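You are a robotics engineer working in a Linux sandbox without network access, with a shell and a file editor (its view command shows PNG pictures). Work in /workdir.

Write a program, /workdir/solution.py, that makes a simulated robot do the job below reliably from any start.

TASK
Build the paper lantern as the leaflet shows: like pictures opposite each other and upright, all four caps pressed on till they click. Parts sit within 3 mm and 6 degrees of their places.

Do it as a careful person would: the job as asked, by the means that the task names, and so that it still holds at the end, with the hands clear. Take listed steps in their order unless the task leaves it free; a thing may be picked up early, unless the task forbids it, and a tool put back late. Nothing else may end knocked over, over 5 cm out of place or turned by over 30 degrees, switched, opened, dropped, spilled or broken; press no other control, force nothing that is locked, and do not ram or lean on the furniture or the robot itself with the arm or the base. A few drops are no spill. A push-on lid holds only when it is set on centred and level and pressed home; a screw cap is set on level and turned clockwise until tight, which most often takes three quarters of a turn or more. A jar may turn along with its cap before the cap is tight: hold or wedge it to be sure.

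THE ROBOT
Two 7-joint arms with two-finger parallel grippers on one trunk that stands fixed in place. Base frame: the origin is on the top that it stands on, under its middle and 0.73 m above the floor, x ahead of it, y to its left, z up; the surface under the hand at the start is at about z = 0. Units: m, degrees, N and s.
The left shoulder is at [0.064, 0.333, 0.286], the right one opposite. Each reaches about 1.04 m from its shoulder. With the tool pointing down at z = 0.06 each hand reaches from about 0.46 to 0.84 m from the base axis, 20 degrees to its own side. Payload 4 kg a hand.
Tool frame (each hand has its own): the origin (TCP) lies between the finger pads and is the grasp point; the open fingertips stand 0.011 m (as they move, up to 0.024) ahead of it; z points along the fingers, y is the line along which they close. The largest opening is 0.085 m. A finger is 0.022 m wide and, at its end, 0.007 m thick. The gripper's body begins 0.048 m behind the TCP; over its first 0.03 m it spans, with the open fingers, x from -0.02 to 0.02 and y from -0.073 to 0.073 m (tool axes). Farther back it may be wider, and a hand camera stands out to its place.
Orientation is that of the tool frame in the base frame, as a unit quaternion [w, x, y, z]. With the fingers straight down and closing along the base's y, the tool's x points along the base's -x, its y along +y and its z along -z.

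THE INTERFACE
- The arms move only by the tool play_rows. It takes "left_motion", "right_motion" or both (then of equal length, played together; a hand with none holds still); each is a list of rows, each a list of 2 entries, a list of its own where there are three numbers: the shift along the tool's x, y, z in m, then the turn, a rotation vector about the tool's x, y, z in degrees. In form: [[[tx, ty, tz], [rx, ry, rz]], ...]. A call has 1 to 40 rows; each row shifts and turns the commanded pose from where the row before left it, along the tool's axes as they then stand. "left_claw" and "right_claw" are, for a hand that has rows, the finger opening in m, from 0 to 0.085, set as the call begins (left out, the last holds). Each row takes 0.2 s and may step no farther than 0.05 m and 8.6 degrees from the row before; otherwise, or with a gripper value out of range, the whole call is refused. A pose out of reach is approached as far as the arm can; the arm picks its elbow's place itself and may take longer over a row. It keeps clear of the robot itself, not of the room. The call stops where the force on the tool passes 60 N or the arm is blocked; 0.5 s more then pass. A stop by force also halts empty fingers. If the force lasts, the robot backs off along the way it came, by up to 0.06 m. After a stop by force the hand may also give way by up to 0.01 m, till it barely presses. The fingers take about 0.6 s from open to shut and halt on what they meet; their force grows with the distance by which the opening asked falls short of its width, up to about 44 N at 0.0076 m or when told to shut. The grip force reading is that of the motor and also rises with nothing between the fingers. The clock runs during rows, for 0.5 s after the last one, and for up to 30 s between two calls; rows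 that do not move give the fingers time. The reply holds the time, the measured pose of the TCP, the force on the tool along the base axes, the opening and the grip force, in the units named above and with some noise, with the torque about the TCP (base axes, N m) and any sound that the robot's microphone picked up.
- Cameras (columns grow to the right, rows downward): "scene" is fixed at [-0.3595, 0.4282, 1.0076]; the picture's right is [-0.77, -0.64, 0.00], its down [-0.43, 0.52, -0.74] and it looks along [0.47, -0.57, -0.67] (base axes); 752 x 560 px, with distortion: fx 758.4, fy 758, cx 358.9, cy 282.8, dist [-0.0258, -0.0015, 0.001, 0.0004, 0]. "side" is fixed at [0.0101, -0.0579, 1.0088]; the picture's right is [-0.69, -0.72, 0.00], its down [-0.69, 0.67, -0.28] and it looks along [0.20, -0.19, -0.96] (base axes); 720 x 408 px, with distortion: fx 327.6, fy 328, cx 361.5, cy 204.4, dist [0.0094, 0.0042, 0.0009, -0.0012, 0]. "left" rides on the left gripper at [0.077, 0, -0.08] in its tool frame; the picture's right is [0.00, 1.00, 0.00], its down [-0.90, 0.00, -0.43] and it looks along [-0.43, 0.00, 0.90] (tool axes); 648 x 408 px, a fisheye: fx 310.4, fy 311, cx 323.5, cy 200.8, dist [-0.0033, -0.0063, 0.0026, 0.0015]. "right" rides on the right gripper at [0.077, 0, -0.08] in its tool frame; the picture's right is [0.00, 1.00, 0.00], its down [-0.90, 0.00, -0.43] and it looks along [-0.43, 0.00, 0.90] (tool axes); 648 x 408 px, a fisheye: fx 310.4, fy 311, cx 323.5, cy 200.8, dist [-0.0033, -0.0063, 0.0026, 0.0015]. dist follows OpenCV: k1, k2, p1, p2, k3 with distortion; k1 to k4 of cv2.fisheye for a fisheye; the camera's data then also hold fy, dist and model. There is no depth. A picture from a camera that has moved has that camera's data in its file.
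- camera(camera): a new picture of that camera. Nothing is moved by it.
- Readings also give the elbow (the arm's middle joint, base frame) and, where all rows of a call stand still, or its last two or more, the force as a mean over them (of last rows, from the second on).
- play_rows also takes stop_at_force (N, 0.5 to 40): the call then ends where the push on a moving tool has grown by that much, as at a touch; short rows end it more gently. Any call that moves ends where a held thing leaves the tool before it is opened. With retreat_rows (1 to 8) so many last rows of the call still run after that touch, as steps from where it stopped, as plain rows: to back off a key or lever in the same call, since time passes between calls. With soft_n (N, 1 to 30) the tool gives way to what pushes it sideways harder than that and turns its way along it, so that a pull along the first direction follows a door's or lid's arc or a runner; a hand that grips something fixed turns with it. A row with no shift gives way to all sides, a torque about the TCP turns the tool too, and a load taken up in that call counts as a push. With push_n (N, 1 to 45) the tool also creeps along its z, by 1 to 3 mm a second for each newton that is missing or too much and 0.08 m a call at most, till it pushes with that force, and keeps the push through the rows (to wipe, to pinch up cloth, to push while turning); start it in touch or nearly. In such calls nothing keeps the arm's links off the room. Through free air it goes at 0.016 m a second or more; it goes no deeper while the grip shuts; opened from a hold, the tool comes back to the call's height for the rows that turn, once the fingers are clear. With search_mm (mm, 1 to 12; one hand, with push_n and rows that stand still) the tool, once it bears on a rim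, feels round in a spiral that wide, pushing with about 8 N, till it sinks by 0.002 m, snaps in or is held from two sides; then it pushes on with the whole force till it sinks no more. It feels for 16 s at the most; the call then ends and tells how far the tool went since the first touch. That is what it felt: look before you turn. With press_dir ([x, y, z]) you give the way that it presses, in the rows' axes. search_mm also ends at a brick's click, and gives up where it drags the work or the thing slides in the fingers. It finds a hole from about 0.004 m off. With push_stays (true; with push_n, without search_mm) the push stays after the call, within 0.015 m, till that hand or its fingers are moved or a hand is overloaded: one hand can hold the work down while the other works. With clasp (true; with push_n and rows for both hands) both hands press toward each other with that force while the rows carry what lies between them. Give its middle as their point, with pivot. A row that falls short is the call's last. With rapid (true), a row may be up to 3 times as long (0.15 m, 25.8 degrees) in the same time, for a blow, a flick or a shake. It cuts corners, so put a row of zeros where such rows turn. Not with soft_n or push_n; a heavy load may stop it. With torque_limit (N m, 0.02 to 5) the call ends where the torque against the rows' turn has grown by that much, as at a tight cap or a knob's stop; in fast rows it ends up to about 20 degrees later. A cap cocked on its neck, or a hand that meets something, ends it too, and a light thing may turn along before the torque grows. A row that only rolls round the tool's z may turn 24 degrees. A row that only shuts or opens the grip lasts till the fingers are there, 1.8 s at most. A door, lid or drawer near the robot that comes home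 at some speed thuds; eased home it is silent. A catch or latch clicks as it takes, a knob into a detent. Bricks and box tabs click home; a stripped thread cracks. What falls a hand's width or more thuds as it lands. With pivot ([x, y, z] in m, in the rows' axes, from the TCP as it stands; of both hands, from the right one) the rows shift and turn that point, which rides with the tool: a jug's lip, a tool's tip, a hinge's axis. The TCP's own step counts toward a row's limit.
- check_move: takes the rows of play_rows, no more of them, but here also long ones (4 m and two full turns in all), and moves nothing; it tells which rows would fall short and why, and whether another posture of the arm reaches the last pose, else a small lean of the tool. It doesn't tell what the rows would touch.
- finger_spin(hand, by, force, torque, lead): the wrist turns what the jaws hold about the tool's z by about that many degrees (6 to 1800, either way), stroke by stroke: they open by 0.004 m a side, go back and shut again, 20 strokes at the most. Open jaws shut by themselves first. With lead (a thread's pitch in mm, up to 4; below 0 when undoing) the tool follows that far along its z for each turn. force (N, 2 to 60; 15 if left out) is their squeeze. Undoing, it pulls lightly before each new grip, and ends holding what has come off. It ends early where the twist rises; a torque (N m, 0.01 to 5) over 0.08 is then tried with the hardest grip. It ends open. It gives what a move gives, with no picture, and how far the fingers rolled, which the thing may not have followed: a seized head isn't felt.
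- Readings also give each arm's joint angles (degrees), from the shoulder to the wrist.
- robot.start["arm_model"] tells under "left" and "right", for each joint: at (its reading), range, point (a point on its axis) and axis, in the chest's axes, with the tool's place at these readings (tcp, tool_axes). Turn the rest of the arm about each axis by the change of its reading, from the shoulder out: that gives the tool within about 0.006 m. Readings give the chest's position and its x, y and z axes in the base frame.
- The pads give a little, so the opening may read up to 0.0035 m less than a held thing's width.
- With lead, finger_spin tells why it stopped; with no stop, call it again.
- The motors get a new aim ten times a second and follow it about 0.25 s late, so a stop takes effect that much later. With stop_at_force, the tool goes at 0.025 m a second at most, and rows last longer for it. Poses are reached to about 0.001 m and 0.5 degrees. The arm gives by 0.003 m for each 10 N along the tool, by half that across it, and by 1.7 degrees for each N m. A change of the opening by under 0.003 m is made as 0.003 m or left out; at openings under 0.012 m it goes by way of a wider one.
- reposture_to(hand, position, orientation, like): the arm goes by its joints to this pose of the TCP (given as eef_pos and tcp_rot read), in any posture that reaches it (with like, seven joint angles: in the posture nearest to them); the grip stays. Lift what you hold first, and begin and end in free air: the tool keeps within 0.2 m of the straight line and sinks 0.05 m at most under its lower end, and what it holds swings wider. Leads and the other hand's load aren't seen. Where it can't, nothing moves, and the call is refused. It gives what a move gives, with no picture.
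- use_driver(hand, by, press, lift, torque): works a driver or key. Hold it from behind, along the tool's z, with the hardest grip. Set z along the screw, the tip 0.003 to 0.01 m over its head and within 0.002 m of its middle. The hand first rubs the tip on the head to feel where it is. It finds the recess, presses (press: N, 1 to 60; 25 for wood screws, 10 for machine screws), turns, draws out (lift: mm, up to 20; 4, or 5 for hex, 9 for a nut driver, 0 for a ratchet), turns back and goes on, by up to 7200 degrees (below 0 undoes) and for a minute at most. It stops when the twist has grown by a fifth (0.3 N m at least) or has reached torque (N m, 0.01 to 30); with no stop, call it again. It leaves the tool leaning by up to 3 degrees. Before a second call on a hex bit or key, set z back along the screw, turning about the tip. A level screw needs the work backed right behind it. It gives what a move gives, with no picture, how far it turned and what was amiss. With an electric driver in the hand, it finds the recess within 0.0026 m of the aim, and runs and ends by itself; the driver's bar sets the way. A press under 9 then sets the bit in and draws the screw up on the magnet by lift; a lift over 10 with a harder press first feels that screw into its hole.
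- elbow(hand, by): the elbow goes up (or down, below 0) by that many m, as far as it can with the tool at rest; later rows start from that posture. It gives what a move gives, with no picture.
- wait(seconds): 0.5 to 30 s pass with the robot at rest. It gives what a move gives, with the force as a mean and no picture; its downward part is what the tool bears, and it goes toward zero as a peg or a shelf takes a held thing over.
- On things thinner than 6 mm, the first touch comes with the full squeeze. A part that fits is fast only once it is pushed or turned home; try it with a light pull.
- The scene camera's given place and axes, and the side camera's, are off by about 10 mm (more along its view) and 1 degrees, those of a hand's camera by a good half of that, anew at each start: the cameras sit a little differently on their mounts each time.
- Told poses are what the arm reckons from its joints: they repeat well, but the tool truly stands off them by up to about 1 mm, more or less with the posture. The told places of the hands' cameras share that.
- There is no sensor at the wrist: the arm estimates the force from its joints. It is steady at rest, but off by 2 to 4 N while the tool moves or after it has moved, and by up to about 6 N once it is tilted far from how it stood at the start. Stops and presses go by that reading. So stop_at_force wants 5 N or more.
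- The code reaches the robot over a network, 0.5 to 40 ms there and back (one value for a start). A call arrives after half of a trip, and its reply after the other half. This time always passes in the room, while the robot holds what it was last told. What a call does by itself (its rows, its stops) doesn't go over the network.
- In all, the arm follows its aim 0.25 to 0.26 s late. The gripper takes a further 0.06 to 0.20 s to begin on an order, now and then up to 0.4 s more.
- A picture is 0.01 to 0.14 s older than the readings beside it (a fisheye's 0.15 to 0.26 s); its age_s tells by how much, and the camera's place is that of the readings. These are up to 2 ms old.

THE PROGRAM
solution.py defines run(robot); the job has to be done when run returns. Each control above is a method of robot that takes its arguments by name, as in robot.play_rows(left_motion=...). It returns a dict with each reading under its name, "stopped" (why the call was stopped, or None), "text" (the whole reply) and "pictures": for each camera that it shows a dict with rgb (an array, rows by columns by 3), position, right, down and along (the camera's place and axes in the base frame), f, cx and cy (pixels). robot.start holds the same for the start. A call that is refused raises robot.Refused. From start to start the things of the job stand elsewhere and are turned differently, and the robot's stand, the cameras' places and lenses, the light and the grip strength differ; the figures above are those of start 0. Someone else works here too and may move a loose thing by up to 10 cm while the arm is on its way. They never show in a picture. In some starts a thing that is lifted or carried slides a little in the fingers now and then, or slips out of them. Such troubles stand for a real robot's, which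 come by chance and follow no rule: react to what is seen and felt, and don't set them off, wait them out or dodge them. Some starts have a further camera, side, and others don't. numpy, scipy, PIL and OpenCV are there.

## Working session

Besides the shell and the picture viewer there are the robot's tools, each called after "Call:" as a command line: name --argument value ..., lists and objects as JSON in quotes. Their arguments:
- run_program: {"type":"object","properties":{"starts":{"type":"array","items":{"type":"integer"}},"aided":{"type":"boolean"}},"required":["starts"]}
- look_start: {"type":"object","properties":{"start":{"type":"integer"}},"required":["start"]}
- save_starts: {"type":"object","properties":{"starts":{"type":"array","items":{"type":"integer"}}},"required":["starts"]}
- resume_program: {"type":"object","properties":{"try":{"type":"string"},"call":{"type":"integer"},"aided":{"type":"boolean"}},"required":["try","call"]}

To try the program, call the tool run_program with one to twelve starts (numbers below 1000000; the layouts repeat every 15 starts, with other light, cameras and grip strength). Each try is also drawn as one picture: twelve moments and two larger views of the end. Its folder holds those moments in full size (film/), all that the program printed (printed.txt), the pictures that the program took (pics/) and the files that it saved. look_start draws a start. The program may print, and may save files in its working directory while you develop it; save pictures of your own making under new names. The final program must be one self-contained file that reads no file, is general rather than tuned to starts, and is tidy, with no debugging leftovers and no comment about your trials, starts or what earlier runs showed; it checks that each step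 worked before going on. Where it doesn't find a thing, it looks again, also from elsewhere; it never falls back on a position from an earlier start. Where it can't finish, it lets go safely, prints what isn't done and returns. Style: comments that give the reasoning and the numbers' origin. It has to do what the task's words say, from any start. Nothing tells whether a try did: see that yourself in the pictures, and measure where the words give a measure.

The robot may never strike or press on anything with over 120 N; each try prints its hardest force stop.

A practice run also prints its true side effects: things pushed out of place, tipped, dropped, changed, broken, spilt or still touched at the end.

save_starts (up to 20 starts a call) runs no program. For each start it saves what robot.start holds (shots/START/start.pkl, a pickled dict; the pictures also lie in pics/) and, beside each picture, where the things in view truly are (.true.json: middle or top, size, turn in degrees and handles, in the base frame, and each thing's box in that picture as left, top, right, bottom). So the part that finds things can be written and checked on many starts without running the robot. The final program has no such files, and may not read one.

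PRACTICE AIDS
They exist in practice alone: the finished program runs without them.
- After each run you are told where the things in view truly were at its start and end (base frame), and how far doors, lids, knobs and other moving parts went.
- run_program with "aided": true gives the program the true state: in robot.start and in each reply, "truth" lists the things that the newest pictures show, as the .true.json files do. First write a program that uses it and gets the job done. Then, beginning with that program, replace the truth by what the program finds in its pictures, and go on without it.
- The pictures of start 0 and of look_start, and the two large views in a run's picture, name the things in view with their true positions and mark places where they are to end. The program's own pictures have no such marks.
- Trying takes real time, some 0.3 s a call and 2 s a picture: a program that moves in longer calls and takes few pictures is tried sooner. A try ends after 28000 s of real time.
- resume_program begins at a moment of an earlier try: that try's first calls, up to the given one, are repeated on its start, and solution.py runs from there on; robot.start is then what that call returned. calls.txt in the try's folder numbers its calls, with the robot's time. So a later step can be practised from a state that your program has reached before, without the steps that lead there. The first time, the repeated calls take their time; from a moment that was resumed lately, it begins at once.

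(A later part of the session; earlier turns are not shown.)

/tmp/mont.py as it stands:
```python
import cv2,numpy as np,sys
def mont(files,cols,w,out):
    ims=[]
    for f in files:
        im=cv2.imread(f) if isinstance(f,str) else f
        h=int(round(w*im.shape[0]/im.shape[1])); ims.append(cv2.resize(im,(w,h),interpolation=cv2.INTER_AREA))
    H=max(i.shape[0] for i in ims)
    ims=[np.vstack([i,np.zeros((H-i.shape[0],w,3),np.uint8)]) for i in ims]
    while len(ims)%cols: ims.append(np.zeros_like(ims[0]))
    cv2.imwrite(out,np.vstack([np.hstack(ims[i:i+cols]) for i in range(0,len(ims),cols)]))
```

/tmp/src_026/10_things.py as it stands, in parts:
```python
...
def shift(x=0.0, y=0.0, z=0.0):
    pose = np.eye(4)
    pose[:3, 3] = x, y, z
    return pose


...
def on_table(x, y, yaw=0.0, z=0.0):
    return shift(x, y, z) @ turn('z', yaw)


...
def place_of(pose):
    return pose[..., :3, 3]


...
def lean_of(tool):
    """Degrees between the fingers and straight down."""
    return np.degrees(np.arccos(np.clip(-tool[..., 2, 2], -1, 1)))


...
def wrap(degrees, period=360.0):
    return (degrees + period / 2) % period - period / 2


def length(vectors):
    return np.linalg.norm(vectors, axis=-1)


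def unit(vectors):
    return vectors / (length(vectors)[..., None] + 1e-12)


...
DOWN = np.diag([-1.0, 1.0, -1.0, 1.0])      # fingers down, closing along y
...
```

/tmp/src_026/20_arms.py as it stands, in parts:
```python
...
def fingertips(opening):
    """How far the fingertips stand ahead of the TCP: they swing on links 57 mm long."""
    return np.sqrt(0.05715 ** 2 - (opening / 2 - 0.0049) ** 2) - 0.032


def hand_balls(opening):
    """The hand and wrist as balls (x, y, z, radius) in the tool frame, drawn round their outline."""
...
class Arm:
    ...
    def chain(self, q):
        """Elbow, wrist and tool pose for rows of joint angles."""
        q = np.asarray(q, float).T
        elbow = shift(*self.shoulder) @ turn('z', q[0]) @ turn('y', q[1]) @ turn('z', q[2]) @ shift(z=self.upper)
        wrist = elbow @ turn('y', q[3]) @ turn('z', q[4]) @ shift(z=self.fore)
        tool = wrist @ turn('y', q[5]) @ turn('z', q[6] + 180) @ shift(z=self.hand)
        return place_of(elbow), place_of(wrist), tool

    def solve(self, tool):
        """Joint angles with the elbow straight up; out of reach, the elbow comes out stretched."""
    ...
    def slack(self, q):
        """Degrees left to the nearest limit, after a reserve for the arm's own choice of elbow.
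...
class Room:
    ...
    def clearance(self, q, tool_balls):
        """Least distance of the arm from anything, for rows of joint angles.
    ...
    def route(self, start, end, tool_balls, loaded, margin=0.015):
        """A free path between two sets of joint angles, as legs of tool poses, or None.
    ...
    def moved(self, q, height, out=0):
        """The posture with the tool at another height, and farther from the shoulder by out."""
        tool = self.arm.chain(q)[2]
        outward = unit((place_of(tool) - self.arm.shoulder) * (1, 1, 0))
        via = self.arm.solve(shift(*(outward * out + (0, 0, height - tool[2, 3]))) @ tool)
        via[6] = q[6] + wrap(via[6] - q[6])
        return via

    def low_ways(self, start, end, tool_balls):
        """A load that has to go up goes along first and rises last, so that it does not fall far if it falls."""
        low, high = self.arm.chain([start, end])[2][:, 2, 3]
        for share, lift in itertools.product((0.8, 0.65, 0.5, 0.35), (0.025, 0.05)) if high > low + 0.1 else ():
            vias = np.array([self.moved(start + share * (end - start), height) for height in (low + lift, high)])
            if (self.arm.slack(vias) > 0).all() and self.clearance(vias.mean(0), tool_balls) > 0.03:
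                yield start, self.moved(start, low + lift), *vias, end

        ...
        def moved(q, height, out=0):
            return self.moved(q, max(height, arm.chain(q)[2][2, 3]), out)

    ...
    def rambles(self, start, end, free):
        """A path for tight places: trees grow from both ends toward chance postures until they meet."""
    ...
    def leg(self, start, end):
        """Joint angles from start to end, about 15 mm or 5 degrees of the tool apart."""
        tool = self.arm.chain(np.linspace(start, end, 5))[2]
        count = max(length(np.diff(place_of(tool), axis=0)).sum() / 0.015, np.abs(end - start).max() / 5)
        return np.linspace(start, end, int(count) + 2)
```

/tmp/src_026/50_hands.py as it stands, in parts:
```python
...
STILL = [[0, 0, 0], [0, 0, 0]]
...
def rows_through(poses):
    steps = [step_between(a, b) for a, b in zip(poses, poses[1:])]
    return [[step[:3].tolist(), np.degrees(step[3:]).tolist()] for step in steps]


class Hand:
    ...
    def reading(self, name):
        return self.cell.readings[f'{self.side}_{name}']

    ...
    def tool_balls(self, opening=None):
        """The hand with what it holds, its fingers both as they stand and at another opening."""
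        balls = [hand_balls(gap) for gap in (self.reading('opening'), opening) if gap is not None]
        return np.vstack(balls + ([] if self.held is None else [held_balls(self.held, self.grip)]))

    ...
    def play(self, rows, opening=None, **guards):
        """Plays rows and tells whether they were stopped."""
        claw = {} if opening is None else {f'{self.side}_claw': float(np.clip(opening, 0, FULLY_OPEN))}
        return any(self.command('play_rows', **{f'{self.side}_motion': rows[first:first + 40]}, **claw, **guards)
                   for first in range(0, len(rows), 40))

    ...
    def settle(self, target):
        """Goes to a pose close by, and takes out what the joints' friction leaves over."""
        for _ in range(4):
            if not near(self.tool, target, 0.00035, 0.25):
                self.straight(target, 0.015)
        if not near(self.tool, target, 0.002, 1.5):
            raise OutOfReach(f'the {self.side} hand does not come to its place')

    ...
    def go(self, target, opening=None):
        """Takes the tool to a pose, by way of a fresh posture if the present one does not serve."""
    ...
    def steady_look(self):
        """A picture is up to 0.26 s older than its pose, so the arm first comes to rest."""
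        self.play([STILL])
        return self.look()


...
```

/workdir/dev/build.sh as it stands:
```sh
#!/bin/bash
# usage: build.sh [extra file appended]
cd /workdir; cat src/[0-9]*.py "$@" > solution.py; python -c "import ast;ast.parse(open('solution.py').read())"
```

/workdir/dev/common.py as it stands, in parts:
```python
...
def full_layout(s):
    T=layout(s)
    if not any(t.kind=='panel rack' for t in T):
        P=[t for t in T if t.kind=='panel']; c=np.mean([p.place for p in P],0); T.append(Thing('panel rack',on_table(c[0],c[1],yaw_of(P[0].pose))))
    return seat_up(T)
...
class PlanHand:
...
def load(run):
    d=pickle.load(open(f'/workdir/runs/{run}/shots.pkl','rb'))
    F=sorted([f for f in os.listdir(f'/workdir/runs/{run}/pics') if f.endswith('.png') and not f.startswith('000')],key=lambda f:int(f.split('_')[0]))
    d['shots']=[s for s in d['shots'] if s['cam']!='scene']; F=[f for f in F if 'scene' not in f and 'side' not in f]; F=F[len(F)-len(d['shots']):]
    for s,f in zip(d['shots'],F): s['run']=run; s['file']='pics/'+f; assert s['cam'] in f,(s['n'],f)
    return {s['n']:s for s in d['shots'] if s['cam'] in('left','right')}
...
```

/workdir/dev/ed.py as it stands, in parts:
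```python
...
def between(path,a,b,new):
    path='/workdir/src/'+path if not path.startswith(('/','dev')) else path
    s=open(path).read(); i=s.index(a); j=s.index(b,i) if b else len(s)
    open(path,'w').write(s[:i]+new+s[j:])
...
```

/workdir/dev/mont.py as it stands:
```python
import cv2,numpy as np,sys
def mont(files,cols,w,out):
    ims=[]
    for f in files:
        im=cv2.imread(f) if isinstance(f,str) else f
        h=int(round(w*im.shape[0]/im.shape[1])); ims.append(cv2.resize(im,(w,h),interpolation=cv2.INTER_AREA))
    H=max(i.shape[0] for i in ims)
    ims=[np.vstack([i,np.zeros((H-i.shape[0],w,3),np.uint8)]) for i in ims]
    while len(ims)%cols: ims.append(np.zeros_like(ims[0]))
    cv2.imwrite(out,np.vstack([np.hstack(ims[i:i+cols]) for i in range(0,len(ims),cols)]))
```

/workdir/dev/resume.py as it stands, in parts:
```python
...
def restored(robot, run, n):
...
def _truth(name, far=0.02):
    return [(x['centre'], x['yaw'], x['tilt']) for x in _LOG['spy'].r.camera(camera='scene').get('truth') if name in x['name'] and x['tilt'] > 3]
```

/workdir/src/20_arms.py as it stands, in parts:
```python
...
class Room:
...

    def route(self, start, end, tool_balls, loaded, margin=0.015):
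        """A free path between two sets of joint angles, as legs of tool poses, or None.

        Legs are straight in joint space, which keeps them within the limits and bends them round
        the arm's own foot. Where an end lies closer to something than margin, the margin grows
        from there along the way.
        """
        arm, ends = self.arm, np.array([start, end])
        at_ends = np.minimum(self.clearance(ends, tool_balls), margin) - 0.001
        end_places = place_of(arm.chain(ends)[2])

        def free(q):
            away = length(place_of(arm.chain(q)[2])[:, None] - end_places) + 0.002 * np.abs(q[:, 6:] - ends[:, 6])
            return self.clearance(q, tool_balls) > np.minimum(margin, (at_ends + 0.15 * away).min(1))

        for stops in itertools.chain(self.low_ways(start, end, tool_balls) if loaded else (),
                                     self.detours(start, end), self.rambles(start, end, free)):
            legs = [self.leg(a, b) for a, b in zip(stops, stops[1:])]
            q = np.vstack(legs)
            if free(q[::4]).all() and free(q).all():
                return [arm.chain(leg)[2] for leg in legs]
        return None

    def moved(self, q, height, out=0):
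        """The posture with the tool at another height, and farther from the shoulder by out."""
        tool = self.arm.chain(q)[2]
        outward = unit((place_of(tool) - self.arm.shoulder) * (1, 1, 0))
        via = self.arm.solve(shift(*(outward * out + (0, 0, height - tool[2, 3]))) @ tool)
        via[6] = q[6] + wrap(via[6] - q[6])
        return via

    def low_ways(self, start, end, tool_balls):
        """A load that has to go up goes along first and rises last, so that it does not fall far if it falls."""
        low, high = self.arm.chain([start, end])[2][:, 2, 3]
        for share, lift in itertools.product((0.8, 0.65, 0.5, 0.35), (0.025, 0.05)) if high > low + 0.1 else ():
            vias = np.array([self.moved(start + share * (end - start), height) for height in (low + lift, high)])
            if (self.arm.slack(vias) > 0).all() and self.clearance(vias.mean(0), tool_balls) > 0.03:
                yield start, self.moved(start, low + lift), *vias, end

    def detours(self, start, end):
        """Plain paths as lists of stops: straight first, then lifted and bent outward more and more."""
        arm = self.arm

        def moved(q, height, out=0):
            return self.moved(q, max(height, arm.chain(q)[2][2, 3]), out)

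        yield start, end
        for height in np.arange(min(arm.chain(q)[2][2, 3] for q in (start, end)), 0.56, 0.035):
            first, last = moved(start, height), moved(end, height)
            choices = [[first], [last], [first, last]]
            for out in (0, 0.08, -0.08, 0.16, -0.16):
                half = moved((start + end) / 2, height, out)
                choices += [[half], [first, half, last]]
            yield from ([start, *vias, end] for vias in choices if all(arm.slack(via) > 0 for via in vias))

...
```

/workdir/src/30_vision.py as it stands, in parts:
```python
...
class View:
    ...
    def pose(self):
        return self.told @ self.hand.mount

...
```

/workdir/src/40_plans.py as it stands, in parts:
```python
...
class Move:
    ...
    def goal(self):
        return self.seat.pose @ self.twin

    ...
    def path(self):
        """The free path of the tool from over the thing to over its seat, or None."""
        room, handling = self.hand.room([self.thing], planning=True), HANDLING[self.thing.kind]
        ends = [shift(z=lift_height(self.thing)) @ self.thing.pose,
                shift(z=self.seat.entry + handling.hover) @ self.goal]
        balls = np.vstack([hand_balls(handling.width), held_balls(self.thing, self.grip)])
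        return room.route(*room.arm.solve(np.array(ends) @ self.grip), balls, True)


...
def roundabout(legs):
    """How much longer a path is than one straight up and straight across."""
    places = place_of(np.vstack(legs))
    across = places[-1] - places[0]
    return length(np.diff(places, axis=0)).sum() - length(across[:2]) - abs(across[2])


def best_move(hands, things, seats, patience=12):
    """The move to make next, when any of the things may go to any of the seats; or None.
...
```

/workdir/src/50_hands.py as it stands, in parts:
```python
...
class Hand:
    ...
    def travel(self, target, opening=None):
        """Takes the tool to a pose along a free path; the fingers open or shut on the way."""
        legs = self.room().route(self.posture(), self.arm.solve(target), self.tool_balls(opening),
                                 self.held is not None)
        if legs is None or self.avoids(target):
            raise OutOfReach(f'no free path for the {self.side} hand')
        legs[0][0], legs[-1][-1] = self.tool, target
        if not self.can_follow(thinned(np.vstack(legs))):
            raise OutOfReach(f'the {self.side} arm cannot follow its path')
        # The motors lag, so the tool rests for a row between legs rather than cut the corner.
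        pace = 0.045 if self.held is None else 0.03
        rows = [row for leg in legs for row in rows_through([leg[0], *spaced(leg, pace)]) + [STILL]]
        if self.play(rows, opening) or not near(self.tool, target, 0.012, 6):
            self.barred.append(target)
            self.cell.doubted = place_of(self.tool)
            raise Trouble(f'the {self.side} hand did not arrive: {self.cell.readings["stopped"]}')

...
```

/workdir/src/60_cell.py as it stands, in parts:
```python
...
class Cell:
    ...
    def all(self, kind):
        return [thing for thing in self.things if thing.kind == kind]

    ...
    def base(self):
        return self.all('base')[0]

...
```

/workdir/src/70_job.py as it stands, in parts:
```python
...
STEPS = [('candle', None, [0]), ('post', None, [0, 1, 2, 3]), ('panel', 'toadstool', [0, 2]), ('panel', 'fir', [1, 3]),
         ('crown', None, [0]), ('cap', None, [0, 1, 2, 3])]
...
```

```bash
cd /workdir; export OPENBLAS_NUM_THREADS=1; python - <<'E'
import sys; sys.path.insert(0,'dev'); from ed import *
sub(A,"def route(self, start, end, tool_balls, loaded, margin=0.015):","def route(self, start, end, tool_balls, load, margin=0.015):")
sub(A,"""        for stops in itertools.chain(self.low_ways(start, end, tool_balls) if loaded else (),
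                                     self.detours(start, end), self.rambles(start, end, free)):
""","""        ways = itertools.chain(self.low_ways(start, end, tool_balls) if load else (),
                               self.detours(start, end), self.rambles(start, end, free))
        for stops in self.round_lantern(ways) if load and load.kind == 'cap' else ways:
""")
sub(A,"""    def detours(self, start, end):
""","""    def round_lantern(self, ways):
        \"\"\"A cap that fell into the lantern could not be got out, so a path over it is first tried bent round it.\"\"\"
        middle = next(thing.place for thing in self.things if thing.kind == 'base')
        for stops in ways:
            for number in range(1, len(stops)):
                q = self.leg(stops[number - 1], stops[number])
                off = (place_of(self.arm.chain(q)[2]) - middle) * (1, 1, 0)
                q, off = q[length(off).argmin()], off[length(off).argmin()]
                for out in (0.09, -0.09) if length(off) < 0.055 else ():
                    via = self.moved(q, out * unit(off) - off + (0, 0, 0.02))
                    if self.arm.slack(via) > 0:
                        yield *stops[:number], via, *stops[number:]
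            yield stops

    def detours(self, start, end):
""")
between(A,"    def moved(self, q, height, out=0):","    def low_ways",'''    def moved(self, q, by):
        """The posture with the tool shifted."""
        via = self.arm.solve(shift(*by) @ self.arm.chain(q)[2])
        via[6] = q[6] + wrap(via[6] - q[6])
        return via

    def lifted(self, q, height, out=0):
        """The posture with the tool at another height, and farther from the shoulder by out."""
        place = place_of(self.arm.chain(q)[2])
        return self.moved(q, unit((place - self.arm.shoulder) * (1, 1, 0)) * out + (0, 0, height - place[2]))

''')
sub(A,"vias = np.array([self.moved(start + share","vias = np.array([self.lifted(start + share")
sub(A,"yield start, self.moved(start, low + lift), *vias, end","yield start, self.lifted(start, low + lift), *vias, end")
sub(A,"""        def moved(q, height, out=0):
            return self.moved(q, max(height, arm.chain(q)[2][2, 3]), out)
""","""        def lifted(q, height, out=0):
            return self.lifted(q, max(height, arm.chain(q)[2][2, 3]), out)
""")
sub(A,"first, last = moved(start, height), moved(end, height)","first, last = lifted(start, height), lifted(end, height)")
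sub(A,"half = moved((start + end) / 2, height, out)","half = lifted((start + end) / 2, height, out)")
sub(P,"room.arm.solve(np.array(ends) @ self.grip), balls, True)","room.arm.solve(np.array(ends) @ self.grip), balls, self.thing)")
sub(H,"""self.tool_balls(opening),
                                 self.held is not None)""","self.tool_balls(opening), self.held)")
E
dev/build.sh; cat > /tmp/f2.py <<'E'
import sys; sys.path.insert(0,'/workdir/dev')
from common import *
for s in range(15):
    T=full_layout(s); H=[PlanHand(k,T) for k in('left','right')]; base=[t for t in T if t.kind=='base'][0]; out=[]; t0=time.time()
    for kind,pic,nums in STEPS:
        seats=[base.seats[kind][n] for n in nums]; parts=[t for t in T if t.kind==kind and t.picture==pic]
        if kind!='cap':
            for p,st in zip(parts,seats): p.pose=st.pose; p.seat=st
            continue
        while seats:
            m=best_move(H,parts,seats)
            L=m.path(); Z=np.vstack(L)[:,2,3]; d=length((place_of(np.vstack(L))-base.place)[:,:2]).min(); out.append('%s%.0f/%d/%.0f/%.0f d%.0f'%(m.hand.side[0].upper(),lean_of(m.goal@m.grip),len(L),100*roundabout(L),100*(Z.max()-max(Z[0],Z[-1])),d*1e3)); m.thing.pose=m.goal; m.thing.seat=m.seat; parts.remove(m.thing); seats.remove(m.seat)
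    print(s,' | '.join(out),'%.0fs'%(time.time()-t0),flush=True)
E
python /tmp/f2.py
```

```text
0 R45/2/7/4 d80 | R30/4/1/3 d77 | R30/3/3/0 d77 | L15/3/8/4 d71 24s
1 R15/2/-3/4 d79 | L0/3/1/2 d72 | L0/3/6/3 d69 | R0/3/2/1 d82 9s
2 L15/3/9/3 d66 | L0/3/1/0 d82 | L0/3/1/1 d82 | L0/3/2/2 d74 12s
3 R0/3/1/0 d82 | L0/3/1/0 d82 | L0/3/1/1 d82 | L0/4/11/2 d82 37s
4 R45/4/9/0 d89 | R30/3/13/13 d59 | L15/2/5/4 d81 | L0/3/1/0 d82 19s
5 L15/3/1/0 d83 | R0/3/1/0 d82 | L0/3/1/0 d82 | R0/3/1/1 d82 9s
6 R0/3/5/2 d77 | R0/5/3/3 d66 | L0/3/1/1 d82 | R0/3/1/1 d82 7s
7 L15/3/1/0 d85 | R0/3/6/2 d66 | L0/5/5/3 d68 | R0/3/1/1 d82 7s
8 R30/2/2/4 d57 | L30/2/5/1 d75 | R15/5/3/3 d66 | L0/2/1/4 d82 13s
9 R15/3/1/1 d85 | L0/3/1/0 d82 | R0/5/4/2 d25 | R0/3/4/3 d69 12s
10 R45/2/15/4 d92 | R30/2/-1/5 d81 | L0/2/10/7 d76 | L0/3/2/2 d72 38s
11 R15/3/7/2 d79 | R0/3/2/1 d57 | R0/3/1/1 d82 | L0/3/1/1 d82 15s
12 L15/3/19/11 d84 | L15/3/10/7 d39 | R0/3/1/0 d82 | L0/2/14/1 d82 31s
13 R0/2/-5/4 d81 | L0/3/1/1 d82 | R0/3/6/2 d73 | R0/2/-3/4 d82 7s
14 L15/3/1/0 d85 | L15/3/3/3 d77 | R0/3/1/0 d77 | R0/3/1/0 d82 20s
```

```bash
cd /workdir; cat dev/resume.py dev/exp2.py; ls dev; cat runs/025_start3/printed.txt | cut -c1-220 | head -60; tail -5 runs/025_start3/calls.txt | cut -c1-200; tail -3 runs/024_start3/calls.txt | cut -c1-200
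```

```text
# ===== development: go on from a saved model =====
def restored(robot, run, n):
    shots = _pk.load(open('/workdir/runs/%s/shots.pkl' % run, 'rb'))['shots']
    s = [x for x in shots if x['n'] <= n and x['cam'] != 'scene'][-1]
    start = dict(_pk.load(open('/workdir/shots/0/start.pkl', 'rb'))); start.update(robot.start); robot.start = start
    c = Cell(robot); c.readings = robot.last = robot.wait(seconds=0.5); T = []
    for k, p, pic, host in s['things']: t = Thing(k, p.copy()); t.picture = pic; T.append(t)
    c.things = T
    for t, x in zip(T, s['things']):
        if x[3] is not None: t.seat = Seat(T[x[3]], inverse(T[x[3]].pose) @ t.pose, 0.014); t.seat = c.seat_of(t) or t.seat
        t.strayed = t.pose[2, 2] < 0.95
    for h, m in zip(c.hands, s['mounts']): h.mount = m.copy(); h.doubt = 0.003
    g = np.array([(x, y) for x in np.arange(0.1, 0.6, 0.02) for y in np.arange(-0.6, 0.6, 0.02)]); c.spots = g[np.argsort(length(g - (0.4, 0)))]
    return c
def _truth(name, far=0.02):
    return [(x['centre'], x['yaw'], x['tilt']) for x in _LOG['spy'].r.camera(camera='scene').get('truth') if name in x['name'] and x['tilt'] > 3]

def _run(robot):
    cell = restored(robot, '024_start3', 190); hand = cell.hands[1]
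    part = [p for p in cell.all('panel') if p.strayed][0]
    def at(x, z, yaw, h, opening):
        p = place_of(part.pose @ shift(x, 0, z)); return on_table(p[0], p[1], -4 + yaw, h + fingertips(opening)) @ DOWN
    hand.go(at(0, 0.1, 0, 0.05, 0), 0)
    for name, x, z in (('table', 0, 0.150), ('bar', 0, 0.1295), ('paper', 0, 0.08)):
        hand.settle(at(x, z, 0, 0.012, 0)); hand.creep(at(x, z, 0, -0.004, 0), 3)
        print(name, hand.tool[2, 3] - fingertips(0), hand.reading('contact_force')); hand.straight(at(x, z, 0, 0.02, 0))
    print(_truth('panel'))
    # push and lift without a stop
    hand.settle(at(0, 0.145, 0, 0.015, 0)); hand.creep(at(0, 0.145, 0, -0.004, 0), 2); hand.settle(shift(z=0.0015) @ hand.tool)
    h = hand.tool[2, 3] - fingertips(0)
    hand.straight(at(0, 0.133, 0, h, 0), 0.003); print('pushed', _truth('panel'))
    hand.straight(at(0, 0.113, 0, h + 0.012, 0), 0.004); print('raised', _truth('panel')); hand.steady_look()
    hand.straight(shift(z=0.05) @ hand.tool)
    cell.review(part.place)
    # corner pinch
    for sx in (1, -1):
        c = place_of(part.pose @ shift(sx * 0.052, 0, 0.13)); d = unit(part.pose[:3, :3] @ (sx, 0, 1)); p = c - 0.022 * d
        tool = on_table(p[0], p[1], np.degrees(np.arctan2(d[1], d[0])), fingertips(0.066) + h) @ DOWN
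        try: hand.go(shift(z=0.05) @ tool, 0.08)
        except Trouble as t: print(t); continue
        hand.settle(shift(z=0.003) @ tool); hand.play([STILL] * 3, 0.07); hand.settle(tool); hand.steady_look()
        hand.play([STILL] * 3, 0.058); print('pinch', hand.reading('opening'), hand.reading('grasp_force'), _truth('panel'))
        hand.play(rows_through([hand.tool, shift(z=0.02) @ hand.tool])); print('lift', hand.reading('opening'), hand.reading('grasp_force'), _truth('panel')); hand.steady_look()
        break
__pycache__
build.sh
cam0.py
common.py
drop.py
ed.py
exp2.py
exp_full_aided.py
exp_panel.py
extra_truth
feas.py
judge.py
layouts.py
lib0.py
mont.py
resume.py
slides.py
src_v1
trace.py
table -0.0013395512802831973 [-0.1, -0.8, 6.0]
bar 0.004060448719716805 [0.0, -1.3, 3.3]
paper 0.004060448719716805 [-0.3, -2.6, 3.2]
[([0.534, -0.155, 0.003], -4.0, 90)]
pushed [([0.534, -0.159, 0.003], -4.0, 90)]
raised [([0.533, -0.162, 0.003], -4.0, 90)]
    [84] review panel rack(4) 0.81 by [0.  0.4 0. ] 0.1 err [ 3.4 -1.9  0. ] 0.4 t0 
    [84] review base(1) 0.97 by [0.2 0.3 0. ] 0.0 err [-0.7  0.   0.1] -0.3 t0 
    [84] review candle(1) 0.67 by [0.1 0.9 0. ] 0.0 err [ 0.7 -0.6  0. ] -0.2 t0 
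    [84] review cap(1) 0.87 by [-0.1  0.1  0. ] 0.0 err [-0.2 -0.1 -0. ] 0.3 t0 
    [84] review cap(1) 0.82 by [0.2 0.2 0. ] 0.0 err [ 0.8  0.3 -0. ] -0.2 t0 
    [84] review panel(1) 0.89 by [-0.7 -6.  -0. ] 0.0 err [ 1.   0.5 -0.4] -0.1 t90 toadstool
    [84] review panel(1) 0.98 by [-0.1 -0.1 -0. ] 0.0 err [ 0.1 -0.4 -0. ] 0.2 t0 fir
    [84] review panel(1) 0.94 by [-0.1 -0.1 -0. ] 0.2 err [-1.  -0.9 -0. ] 0.3 t0 fir
    [84] review panel(1) 0.87 by [-0.1  0.2 -0. ] 0.2 err [-0.8 -0.2 -0. ] 0.3 t0 toadstool
  [88] t=383.4 play_rows stopped in row 2 (right hand): the force on the tool passed  ['stops so far: 1, the hardest at 64 N'] [0.5814, -0.1165, 0.0397] F [0.4, -2.0, -2.2] 0.086 0.0
END lantern base [0.468, 0.016, 0.013] 157.0 0
END battery candle [0.629, -0.17, 0.036] -122.0 0
END grooved post [0.37, 0.16, 0.095] 90.0 0
END grooved post [0.37, 0.21, 0.095] -180.0 0
END grooved post [0.37, 0.26, 0.095] 90.0 0
END grooved post [0.37, 0.31, 0.095] 0.0 0
END toadstool panel [0.533, -0.162, 0.003] -4.0 90
END fir panel [0.467, -0.297, 0.071] 57.0 0
END toadstool panel [0.392, -0.248, 0.071] 57.0 0
END fir panel [0.43, -0.272, 0.071] 57.0 0
END crown frame [0.51, 0.35, 0.006] 96.0 0
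END post cap [0.639, 0.172, 0.011] 50.0 0
END post cap [0.618, -0.009, 0.011] 107.0 0
END post cap [0.409, -0.129, 0.011] -164.0 0
END post cap [0.636, 0.055, 0.011] 165.0 0
END panel rack [0.448, -0.285, 0.014] 57.0 0
real time 113 s, cpu 3 s
                                                                                                                                                                                                                            
Traceback (most recent call last):
  File "solution.py", line 2220, in run
    try: _run(_LOG['spy'])
         ~~~~^^^^^^^^^^^^^
  File "solution.py", line 2268, in _run
    hand.settle(shift(z=0.003) @ tool); hand.play([STILL] * 3, 0.07); hand.settle(tool); hand.steady_look()
    ~~~~~~~~~~~^^^^^^^^^^^^^^^^^^^^^^^
  File "solution.py", line 1270, in settle
    self.straight(target, 0.015)
    ~~~~~~~~~~~~~^^^^^^^^^^^^^^^
  File "solution.py", line 1264, in straight
    raise Trouble(f'the {self.side} hand was stopped: {self.cell.readings["stopped"]}')
<run_path>.Trouble: the right hand was stopped: stopped in row 2 (right hand): the force on the tool passed its limit at 64 N (the readings are from after the stop); the commanded pose is now the measured one
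272 377.1 s check_move
273 380.5 s play_rows
274 382.3 s play_rows
275 383.4 s play_rows
276 383.4 s camera
202 306.4 s reposture_to
203 309.3 s reposture_to
204 309.3 s camera
```

```bash
cd /workdir; cat > dev/exp3.py <<'E'

def _run(robot):
    cell = restored(robot, '024_start3', 190); hand = cell.hands[1]
    part = [p for p in cell.all('panel') if p.strayed][0]
    options = []
    for sx, top, flip in itertools.product((1, -1), (0, 1), (0, 180)):
        c = place_of(part.pose @ shift(sx * 0.052, 0, 0.13 * top)); d = unit(part.pose[:3, :3] @ (sx, 0, 2 * top - 1)); p = c - 0.018 * d
        tool = on_table(p[0], p[1], np.degrees(np.arctan2(d[1], d[0])) + flip, fingertips(0.058) - 0.0003) @ DOWN
        room = hand.room([part]); q = room.arm.solve(shift(z=0.012) @ tool)
        options.append((min(room.arm.slack(q) / 1000, float(room.clearance(q, hand_balls(0.072)))), sx, top, flip, tool))
    for o in options: print(o[:4])
    tool = max(options, key=lambda o: o[0])[-1]
    hand.go(shift(z=0.05) @ tool, 0.07)
    hand.settle(shift(z=0.003) @ tool); hand.play([STILL] * 3, 0.066); hand.settle(tool); hand.steady_look()
    print('before', hand.reading('opening'), hand.reading('contact_force'), _truth('panel'))
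    for op in (0.060, 0.056, 0.052):
        hand.play([STILL] * 3, op); print('pinch', op, hand.reading('opening'), hand.reading('grasp_force'), hand.reading('contact_force'), _truth('panel'))
        if hand.reading('grasp_force') > 10: break
    for k in range(3):
        hand.play(rows_through([hand.tool, shift(z=0.012) @ hand.tool])); print('lift', hand.reading('opening'), hand.reading('grasp_force'), _truth('panel'))
    hand.steady_look()
    hand.play([STILL] * 3, 0); print('shut', hand.reading('opening'), hand.reading('grasp_force'), _truth('panel'))
    hand.play([STILL] * 10); print('later', hand.reading('opening'), hand.reading('grasp_force'), _truth('panel'))
E
dev/build.sh dev/trace.py dev/resume.py dev/exp3.py
```

```text
(no output)
```

Call:
resume_program --try "024_start3" --call 203 --aided true

```text
start 3: the program ran to its end; ended at 334 s after 32 calls; force stops 0; side effects: none; picture: runs/027_start3/film.png
truly, at the start (base frame, m): lantern base middle [0.468, 0.016, 0.013], turned 157.0 degrees; battery candle middle [0.621, -0.165, 0.036], turned -122.0 degrees; grooved post middle [0.37, 0.16, 0.095], turned 90.0 degrees; grooved post middle [0.37, 0.21, 0.095], turned -180.0 degrees; grooved post middle [0.37, 0.26, 0.095], turned 90.0 degrees; grooved post middle [0.37, 0.31, 0.095], turned 0.0 degrees; toadstool panel middle [0.506, -0.322, 0.071], turned 57.0 degrees; fir panel middle [0.468, -0.297, 0.071], turned 57.0 degrees; toadstool panel middle [0.393, -0.249, 0.071], turned 57.0 degrees; fir panel middle [0.431, -0.273, 0.071], turned 57.0 degrees; crown frame middle [0.51, 0.35, 0.006], turned 96.0 degrees; post cap middle [0.639, 0.172, 0.011], turned 50.0 degrees; post cap middle [0.618, -0.009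, 0.011], turned 107.0 degrees; post cap middle [0.409, -0.129, 0.011], turned -164.0 degrees; post cap middle [0.636, 0.055, 0.011], turned 165.0 degrees; panel rack middle [0.451, -0.286, 0.014], turned 57.0 degrees
truly, at the end (base frame, m): lantern base middle [0.465, 0.016, 0.013], turned 156.0 degrees; battery candle middle [0.621, -0.165, 0.036], turned -122.0 degrees; grooved post middle [0.37, 0.16, 0.095], turned 90.0 degrees; grooved post middle [0.37, 0.21, 0.095], turned -180.0 degrees; grooved post middle [0.37, 0.26, 0.095], turned 90.0 degrees; grooved post middle [0.37, 0.31, 0.095], turned 0.0 degrees; toadstool panel middle [0.537, -0.158, 0.003], turned -4.0 degrees; fir panel middle [0.467, -0.297, 0.071], turned 57.0 degrees; toadstool panel middle [0.392, -0.248, 0.071], turned 57.0 degrees; fir panel middle [0.43, -0.272, 0.071], turned 57.0 degrees; crown frame middle [0.51, 0.35, 0.006], turned 96.0 degrees; post cap middle [0.639, 0.172, 0.011], turned 50.0 degrees; post cap middle [0.618, -0.009, 0.011], turned 107.0 degrees; post cap middle [0.409, -0.129, 0.011], turned -164.0 degrees; post cap middle [0.636, 0.055, 0.011], turned 165.0 degrees; panel rack middle [0.448, -0.285, 0.014], turned 57.0 degrees
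```

```bash
cd /workdir; grep -v "^END" runs/027_start3/printed.txt | cut -c1-200 | head -40; cut -c1-200 runs/027_start3/log.txt | tail -16; ls runs/027_start3/pics
```

```text
(-0.0050587449344892755, 1, 0, 0)
(-0.0050587449344892755, 1, 0, 180)
(-0.00041681179621360157, 1, 1, 0)
(-0.00041681179621360157, 1, 1, 180)
(-0.027851020772243742, -1, 0, 0)
(-0.020811147992127906, -1, 0, 180)
(0.0039040317682839283, -1, 1, 0)
(0.0039040317682839283, -1, 1, 180)
before 0.0664 [0.9, 0.2, -1.6] [([0.535, -0.154, 0.003], -4.0, 90)]
pinch 0.06 0.0605 0.4 [1.6, 0.1, -1.9] [([0.535, -0.155, 0.003], -3.0, 90)]
pinch 0.056 0.0568 1.3 [3.2, 0.1, -1.3] [([0.536, -0.156, 0.003], -4.0, 90)]
pinch 0.052 0.0528 1.0 [3.5, -1.3, -0.3] [([0.537, -0.157, 0.003], -4.0, 90)]
lift 0.0528 0.0 [([0.537, -0.158, 0.003], -4.0, 90)]
lift 0.0528 0.1 [([0.537, -0.158, 0.003], -4.0, 90)]
lift 0.0528 0.1 [([0.537, -0.158, 0.003], -4.0, 90)]
shut 0.0 24.5 [([0.537, -0.158, 0.003], -4.0, 90)]
later 0.0 25.3 [([0.537, -0.158, 0.003], -4.0, 90)]
real time 32 s, cpu 1 s
                                                                                                                                                                                                        
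5 317.9 r command<straight<settle 1 [-0.1 -0.4 -0.3]  -> [0.4993, -0.1008, 0.0225] lean 0.2 yaw -49.1 F [0.3, 0.8, 0.9] op 0.0704 0.1 q [21, 46, -10, 96, 12, 38, -86] 
6 319.2 r command<_run<run 3 [0. 0. 0.] 0.066 -> [0.5001, -0.1004, 0.0231] lean 0.1 yaw -49.1 F [0.9, 0.5, 0.6] op 0.0664 0.1 q [21, 46, -10, 96, 12, 39, -86] 
7 319.9 r command<straight<settle 1 [-0.4  0.6  3.6]  -> [0.4987, -0.1003, 0.0193] lean 0.1 yaw -49.1 F [1.1, 0.5, -1.0] op 0.0664 0.1 q [21, 47, -10, 96, 12, 38, -86] 
8 320.6 r command<straight<settle 1 [ 0.6 -0.4 -0.2]  -> [0.4993, -0.1012, 0.0194] lean 0.1 yaw -49.1 F [1.2, 0.6, -0.9] op 0.0664 0.1 q [21, 47, -10, 96, 12, 38, -86] 
9 321.4 r command<straight<settle 1 [-0.5 -0.5 -0.1]  -> [0.5001, -0.1006, 0.0192] lean 0.4 yaw -49.2 F [1.7, -0.5, -0.9] op 0.0664 0.0 q [22, 47, -10, 96, 12, 38, -87] 
10 322.1 r command<straight<settle 1 [-0.6  0.5 -0.3]  -> [0.4985, -0.1001, 0.0204] lean 0.1 yaw -49.1 F [0.9, 0.1, -1.6] op 0.0664 0.0 q [21, 47, -10, 96, 12, 38, -86] 
11 322.8 r command<steady_look<_run 1 [0. 0. 0.]  -> [0.4985, -0.1001, 0.0203] lean 0.1 yaw -49.2 F [0.9, 0.2, -1.6] op 0.0664 0.0 q [21, 47, -10, 96, 12, 38, -86] 
13 324.2 r command<_run<run 3 [0. 0. 0.] 0.06 -> [0.4987, -0.1002, 0.0203] lean 0.1 yaw -49.2 F [1.6, 0.1, -1.9] op 0.0605 0.4 q [21, 47, -10, 96, 12, 38, -86] 
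14 325.6 r command<_run<run 3 [0. 0. 0.] 0.056 -> [0.4993, -0.1004, 0.0206] lean 0.1 yaw -49.3 F [3.2, 0.1, -1.3] op 0.0568 1.3 q [21, 47, -10, 96, 12, 38, -86] 
15 326.9 r command<_run<run 3 [0. 0. 0.] 0.052 -> [0.4997, -0.0999, 0.0203] lean 0.3 yaw -49.5 F [3.5, -1.3, -0.3] op 0.0528 1.0 q [21, 47, -10, 96, 12, 38, -87] 
16 327.6 r command<_run<run 1 [  0.   -0.1 -12. ]  -> [0.4985, -0.1001, 0.0315] lean 0.1 yaw -49.3 F [0.2, -1.2, -1.5] op 0.0528 0.0 q [21, 46, -10, 96, 11, 40, -86] 
17 328.4 r command<_run<run 1 [ -0.   0. -12.]  -> [0.4985, -0.0996, 0.0446] lean 0.1 yaw -49.3 F [-0.2, -1.9, -2.2] op 0.0528 0.1 q [20, 44, -12, 95, 12, 42, -87] 
18 329.1 r command<_run<run 1 [ -0.  -0. -12.]  -> [0.4991, -0.1006, 0.0557] lean 0.1 yaw -49.3 F [-1.0, -0.2, -2.4] op 0.0528 0.1 q [20, 43, -12, 95, 12, 43, -87] 
19 329.9 r command<steady_look<_run 1 [0. 0. 0.]  -> [0.4991, -0.1005, 0.0557] lean 0.1 yaw -49.3 F [-1.0, -0.1, -2.4] op 0.0528 0.2 q [20, 43, -12, 95, 12, 43, -87] 
21 331.6 r command<_run<run 3 [0. 0. 0.] 0.0 -> [0.4991, -0.1005, 0.0556] lean 0.1 yaw -49.3 F [-1.1, -0.1, -2.4] op 0.0 24.5 q [20, 43, -12, 95, 12, 43, -87] 
22 334.1 r command<_run<run 10 [0. 0. 0.]  -> [0.4991, -0.1005, 0.0556] lean 0.1 yaw -49.3 F [-1.2, -0.1, -2.3] op 0.0 25.3 q [20, 43, -12, 95, 12, 43, -87] 
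251_right.json
251_right.png
252_scene.json
252_scene.png
254_scene.json
254_scene.png
256_scene.json
256_scene.png
258_scene.json
258_scene.png
260_scene.json
260_scene.png
262_scene.json
262_scene.png
264_scene.json
264_scene.png
266_right.json
266_right.png
268_scene.json
268_scene.png
270_scene.json
270_scene.png
271_scene.json
271_scene.png
```

```bash
cd /workdir; for f in runs/*/printed.txt; do d=$(basename $(dirname $f)); n=$(grep -c "NOTE dropping" $f); s=$(grep -o "the [a-z]* slipped out" $f | awk '{printf $2" "}'); p=$(grep "^END.*panel \[" $f | awk '$NF>8 {printf "%s %s %s yaw %s tilt %s; ", $4,$5,$6,$7,$8}'); if [ -n "$s$p" ]; then echo "$d induced=$n $s| $p"; fi; done; ls runs | sed 's/.*_start//' | sort -un | wc -l
```

```text
017_start19 induced=0 panel | [0.099, 0.029, 0.082] yaw -93.0 tilt 15; 
017_start23 induced=0 | [0.181, -0.038, 0.031] yaw -100.0 tilt 93; [-0.145, -0.738, -0.727] yaw 59.0 tilt 90; 
020_start32 induced=0 post | 
020_start37 induced=0 panel | 
021_start30 induced=1 candle | 
021_start33 induced=2 candle post | 
021_start36 induced=2 candle post | 
021_start38 induced=1 candle | 
021_start39 induced=0 post | 
021_start41 induced=2 candle post | [0.559, -0.525, 0.031] yaw -106.0 tilt 90; [0.609, -0.418, 0.09] yaw -101.0 tilt 102; 
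021_start42 induced=2 candle post | 
021_start44 induced=2 candle post post | 
022_start45 induced=1 post panel crown | 
022_start46 induced=1 post cap | 
022_start47 induced=1 post | 
022_start48 induced=1 post crown | 
022_start49 induced=1 post | 
022_start50 induced=1 post cap | 
022_start51 induced=1 post | 
022_start52 induced=1 post | [0.185, 0.155, 0.032] yaw -179.0 tilt 94; [0.135, 0.052, 0.099] yaw -86.0 tilt 59; 
023_start37 induced=0 cap | 
023_start45 induced=0 cap cap | 
023_start46 induced=0 cap cap | 
023_start48 induced=0 crown cap | 
023_start52 induced=0 crown | 
024_start3 induced=0 panel | [0.535, -0.154, 0.003] yaw -4.0 tilt 90; 
025_start3 induced=0 | [0.533, -0.162, 0.003] yaw -4.0 tilt 90; 
026_start60 induced=2 panel cap cap | 
026_start61 induced=0 panel | [0.272, -0.015, 0.015] yaw -164.0 tilt 78; 
026_start62 induced=4 panel crown cap cap cap cap | 
026_start63 induced=4 cap cap cap cap | 
026_start64 induced=3 cap cap cap | 
026_start65 induced=2 crown cap | 
026_start66 induced=2 crown cap | 
026_start67 induced=4 cap cap cap cap | 
027_start3 induced=0 | [0.537, -0.158, 0.003] yaw -4.0 tilt 90; 
56
```

```bash
cd /workdir; for r in 017_start19 020_start37 022_start45 026_start60 026_start62 026_start61; do echo "== $r"; grep -n -B4 -A8 "panel slipped" runs/$r/printed.txt | grep -v "review\|find \|confirm" | cut -c1-230; done; grep -c . runs/*/log.txt >/dev/null; for r in 017_start23 022_start52; do echo == $r; grep "Going\|Cannot" runs/$r/printed.txt | cut -c1-200; done
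```

```text
== 017_start19
49-    [311] let_go post(1) 0.92/84 by [-0.  0.  0.] [0. 0. 0.] err [-0.2 -1.  -0.5] -0.3 t0 
50-MOVE [311] t=496 left panel [0.098 0.025 0.006] cost 10 lean 1/0 cpu 0.8
51-    [318] fetch panel rack(5) 0.81/524 by [ 0.6 -0.1  0. ] [ 0.  0. -0.] err [ 0.2 -1.  -0. ] 0.0 t0 
52-    [318] fetch panel(1) 0.52/129 by [0.6 0.1 0. ] [-0.   0.  -0.1] err [ 1.3  0.2 -0. ] -0.1 t2 toadstool
53:Going on after: the panel slipped out of the left hand
54-Not finished: lost
55-END lantern base [0.105, -0.169, 0.013] -96.0 0
56-END battery candle [0.106, -0.17, 0.052] 23.0 0
57-END grooved post [0.041, -0.22, 0.097] -6.0 0
58-END grooved post [0.169, -0.118, 0.097] 174.0 0
59-END grooved post [0.156, -0.233, 0.097] 84.0 0
60-END grooved post [0.054, -0.105, 0.097] -96.0 0
61-END toadstool panel [0.099, 0.029, 0.082] -93.0 15
== 020_start37
93-    [410] best_fit panel(1) 0.94 by [-0.3  1.   2.3] 0.5 err [-0.5 -0.4  2.3] 0.1 t0 toadstool
94-MOVE [410] t=559 right panel [0.302 0.305 0.006] cost 2 lean 0/0 cpu 0.5
95-    [418] fetch panel rack(3) 0.64 by [-0.  -1.5  0. ] 0.4 err [-3.1 -0.6  0. ] 0.6 t0 
96-    [418] fetch panel(1) 0.99 by [0.2 0.5 0. ] 0.1 err [ 0.3 -1.6 -0. ] 0.5 t0 fir
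97:Going on after this: the panel slipped out of the right hand
98-    [447] best_fit panel rack(2) 0.50 by [-0.5  0.9  0. ] 0.4 err [-3.6  0.4  0. ] 0.2 t0 
99-    [447] best_fit cap(1) 0.50 by [-0.6 -0.1  0. ] 0.0 err [-0.8 -0.1  0. ] -0.2 t0 
100-    [447] best_fit cap(1) 0.89 by [-0.5 -0.2  0. ] 0.0 err [-0.7 -0.4  0. ] -0.1 t0 
101-    [447] best_fit panel(1) 0.87 by [ 0.6  0.9 -0. ] 0.1 err [ 0.1  0.3 -0. ] 0.1 t0 fir
102-    [447] best_fit panel(1) 0.95 by [ -0.3  -0.5 -39.8] 0.6 err [-0.1 -0.1  0.5] 0.1 t0 fir
103-    [447] best_fit panel(1) 0.00 by [-177.  -147.4  -19.5] 90.1 err [-65.1  74.5 -39. ] -41.6 t0 toadstool
104-    [447] best_fit panel(1) 0.00 by [417.4 106.3   0. ] 180.0 err [240.3 -41.2 -19. ] 37.5 t0 fir
105-    [447] best_fit panel(1) 0.34 by [  95.3 -133.6   89.6] 103.9 err [ 335.6 -174.7   70.6] 35.9 t0 fir
== 022_start45
163-MOVE [669] t=1066 left panel [ 0.22  -0.213  0.029] to base cost 0 lean 0/0 cpu 0.1
164-    [673] fetch base(10) 0.73 by [-0.3 -0.1  0. ] 0.1 err [-0.3 -1.1  0.1] 0.3 t0 
165-    [673] fetch panel(1) 0.97 by [-0.2 -0.1  0. ] 0.2 err [-0.3  0.2  3. ] 0.3 t0 fir
166-  [686] t=1081.5 play_rows stopped in row 5 (left hand): the held thing left the tool;  [] [0.2193, -0.2128, 0.2244] F [-0.2, -1.1, 3.4] 0.0 19.4
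167:Going on after this: the panel slipped out of the left hand
== 026_start60
105-MOVE [525] t=696 right panel [0.294 0.027 0.006] to base cost 3 lean 0/0 cpu 1.0
106-    [534] fetch panel rack(2) 0.60 by [-1.5 -0.6  0. ] 0.3 err [-4.9 -0.2  0. ] -0.1 t0 
107-    [534] fetch panel(1) 0.99 by [-0.  -0.1  0. ] 0.1 err [-0.3 -0.3 -0. ] -0.1 t0 fir
108-  [547] t=727.5 play_rows stopped in row 5 (right hand): the held thing left the tool; [] [0.293, 0.0262, 0.19] F [0.6, 0.0, -1.4] 0.0 18.7
109:Going on after this: the panel slipped out of the right hand
== 026_start62
97-MOVE [505] t=670 right panel [0.136 0.147 0.006] to base cost 3 lean 0/0 cpu 0.2
98-    [513] fetch panel rack(2) 0.64 by [ 0.3 -0.2  0. ] 0.2 err [ 3.7 -3.1  0. ] 0.5 t0 
99-    [513] fetch panel(1) 0.94 by [-0.3 -0.1 -0. ] 0.1 err [ 0.1 -1.  -0. ] -0.6 t0 fir
100-  [526] t=698.5 play_rows stopped in row 5 (right hand): the held thing left the tool; [] [0.1361, 0.1466, 0.1906] F [-1.4, -1.1, -3.0] 0.0 19.6
101:Going on after this: the panel slipped out of the right hand
== 026_start61
84-    [405] fetch panel rack(4) 0.68 by [-0.8 -0.3  0. ] 0.2 err [-3.5 -1.3  0. ] 0.0 t0 
85-    [405] fetch panel(1) 0.99 by [-0.1 -0.1 -0. ] 0.1 err [-0.1 -1.  -0. ] 0.0 t0 toadstool
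86-    [420] look_at_held panel(1) 0.98 by [ 0.3 -0.6  0.1] 0.6 err [-0.4 -0.4  0.2] -0.3 t0 toadstool
87-  [422] t=583.6 play_rows stopped in row 14 (right hand): the held thing left the tool ['heard: thud'] [0.2625, -0.0605, 0.3216] F [1.4, 3.3, 1.6] 0.0 30.0
88:Going on after this: the panel slipped out of the right hand
== 017_start23
== 022_start52
Going on after this: the post slipped out of the right hand
Going on after this: the panel is not where it was put
Cannot finish: a base is nowhere to be seen
```

```bash
cd /workdir; dev/build.sh; awk 'length>120 {print FILENAME": "FNR": "length}' src/*.py
```

```text
src/60_cell.py: 282: 121
src/70_job.py: 113: 121
```

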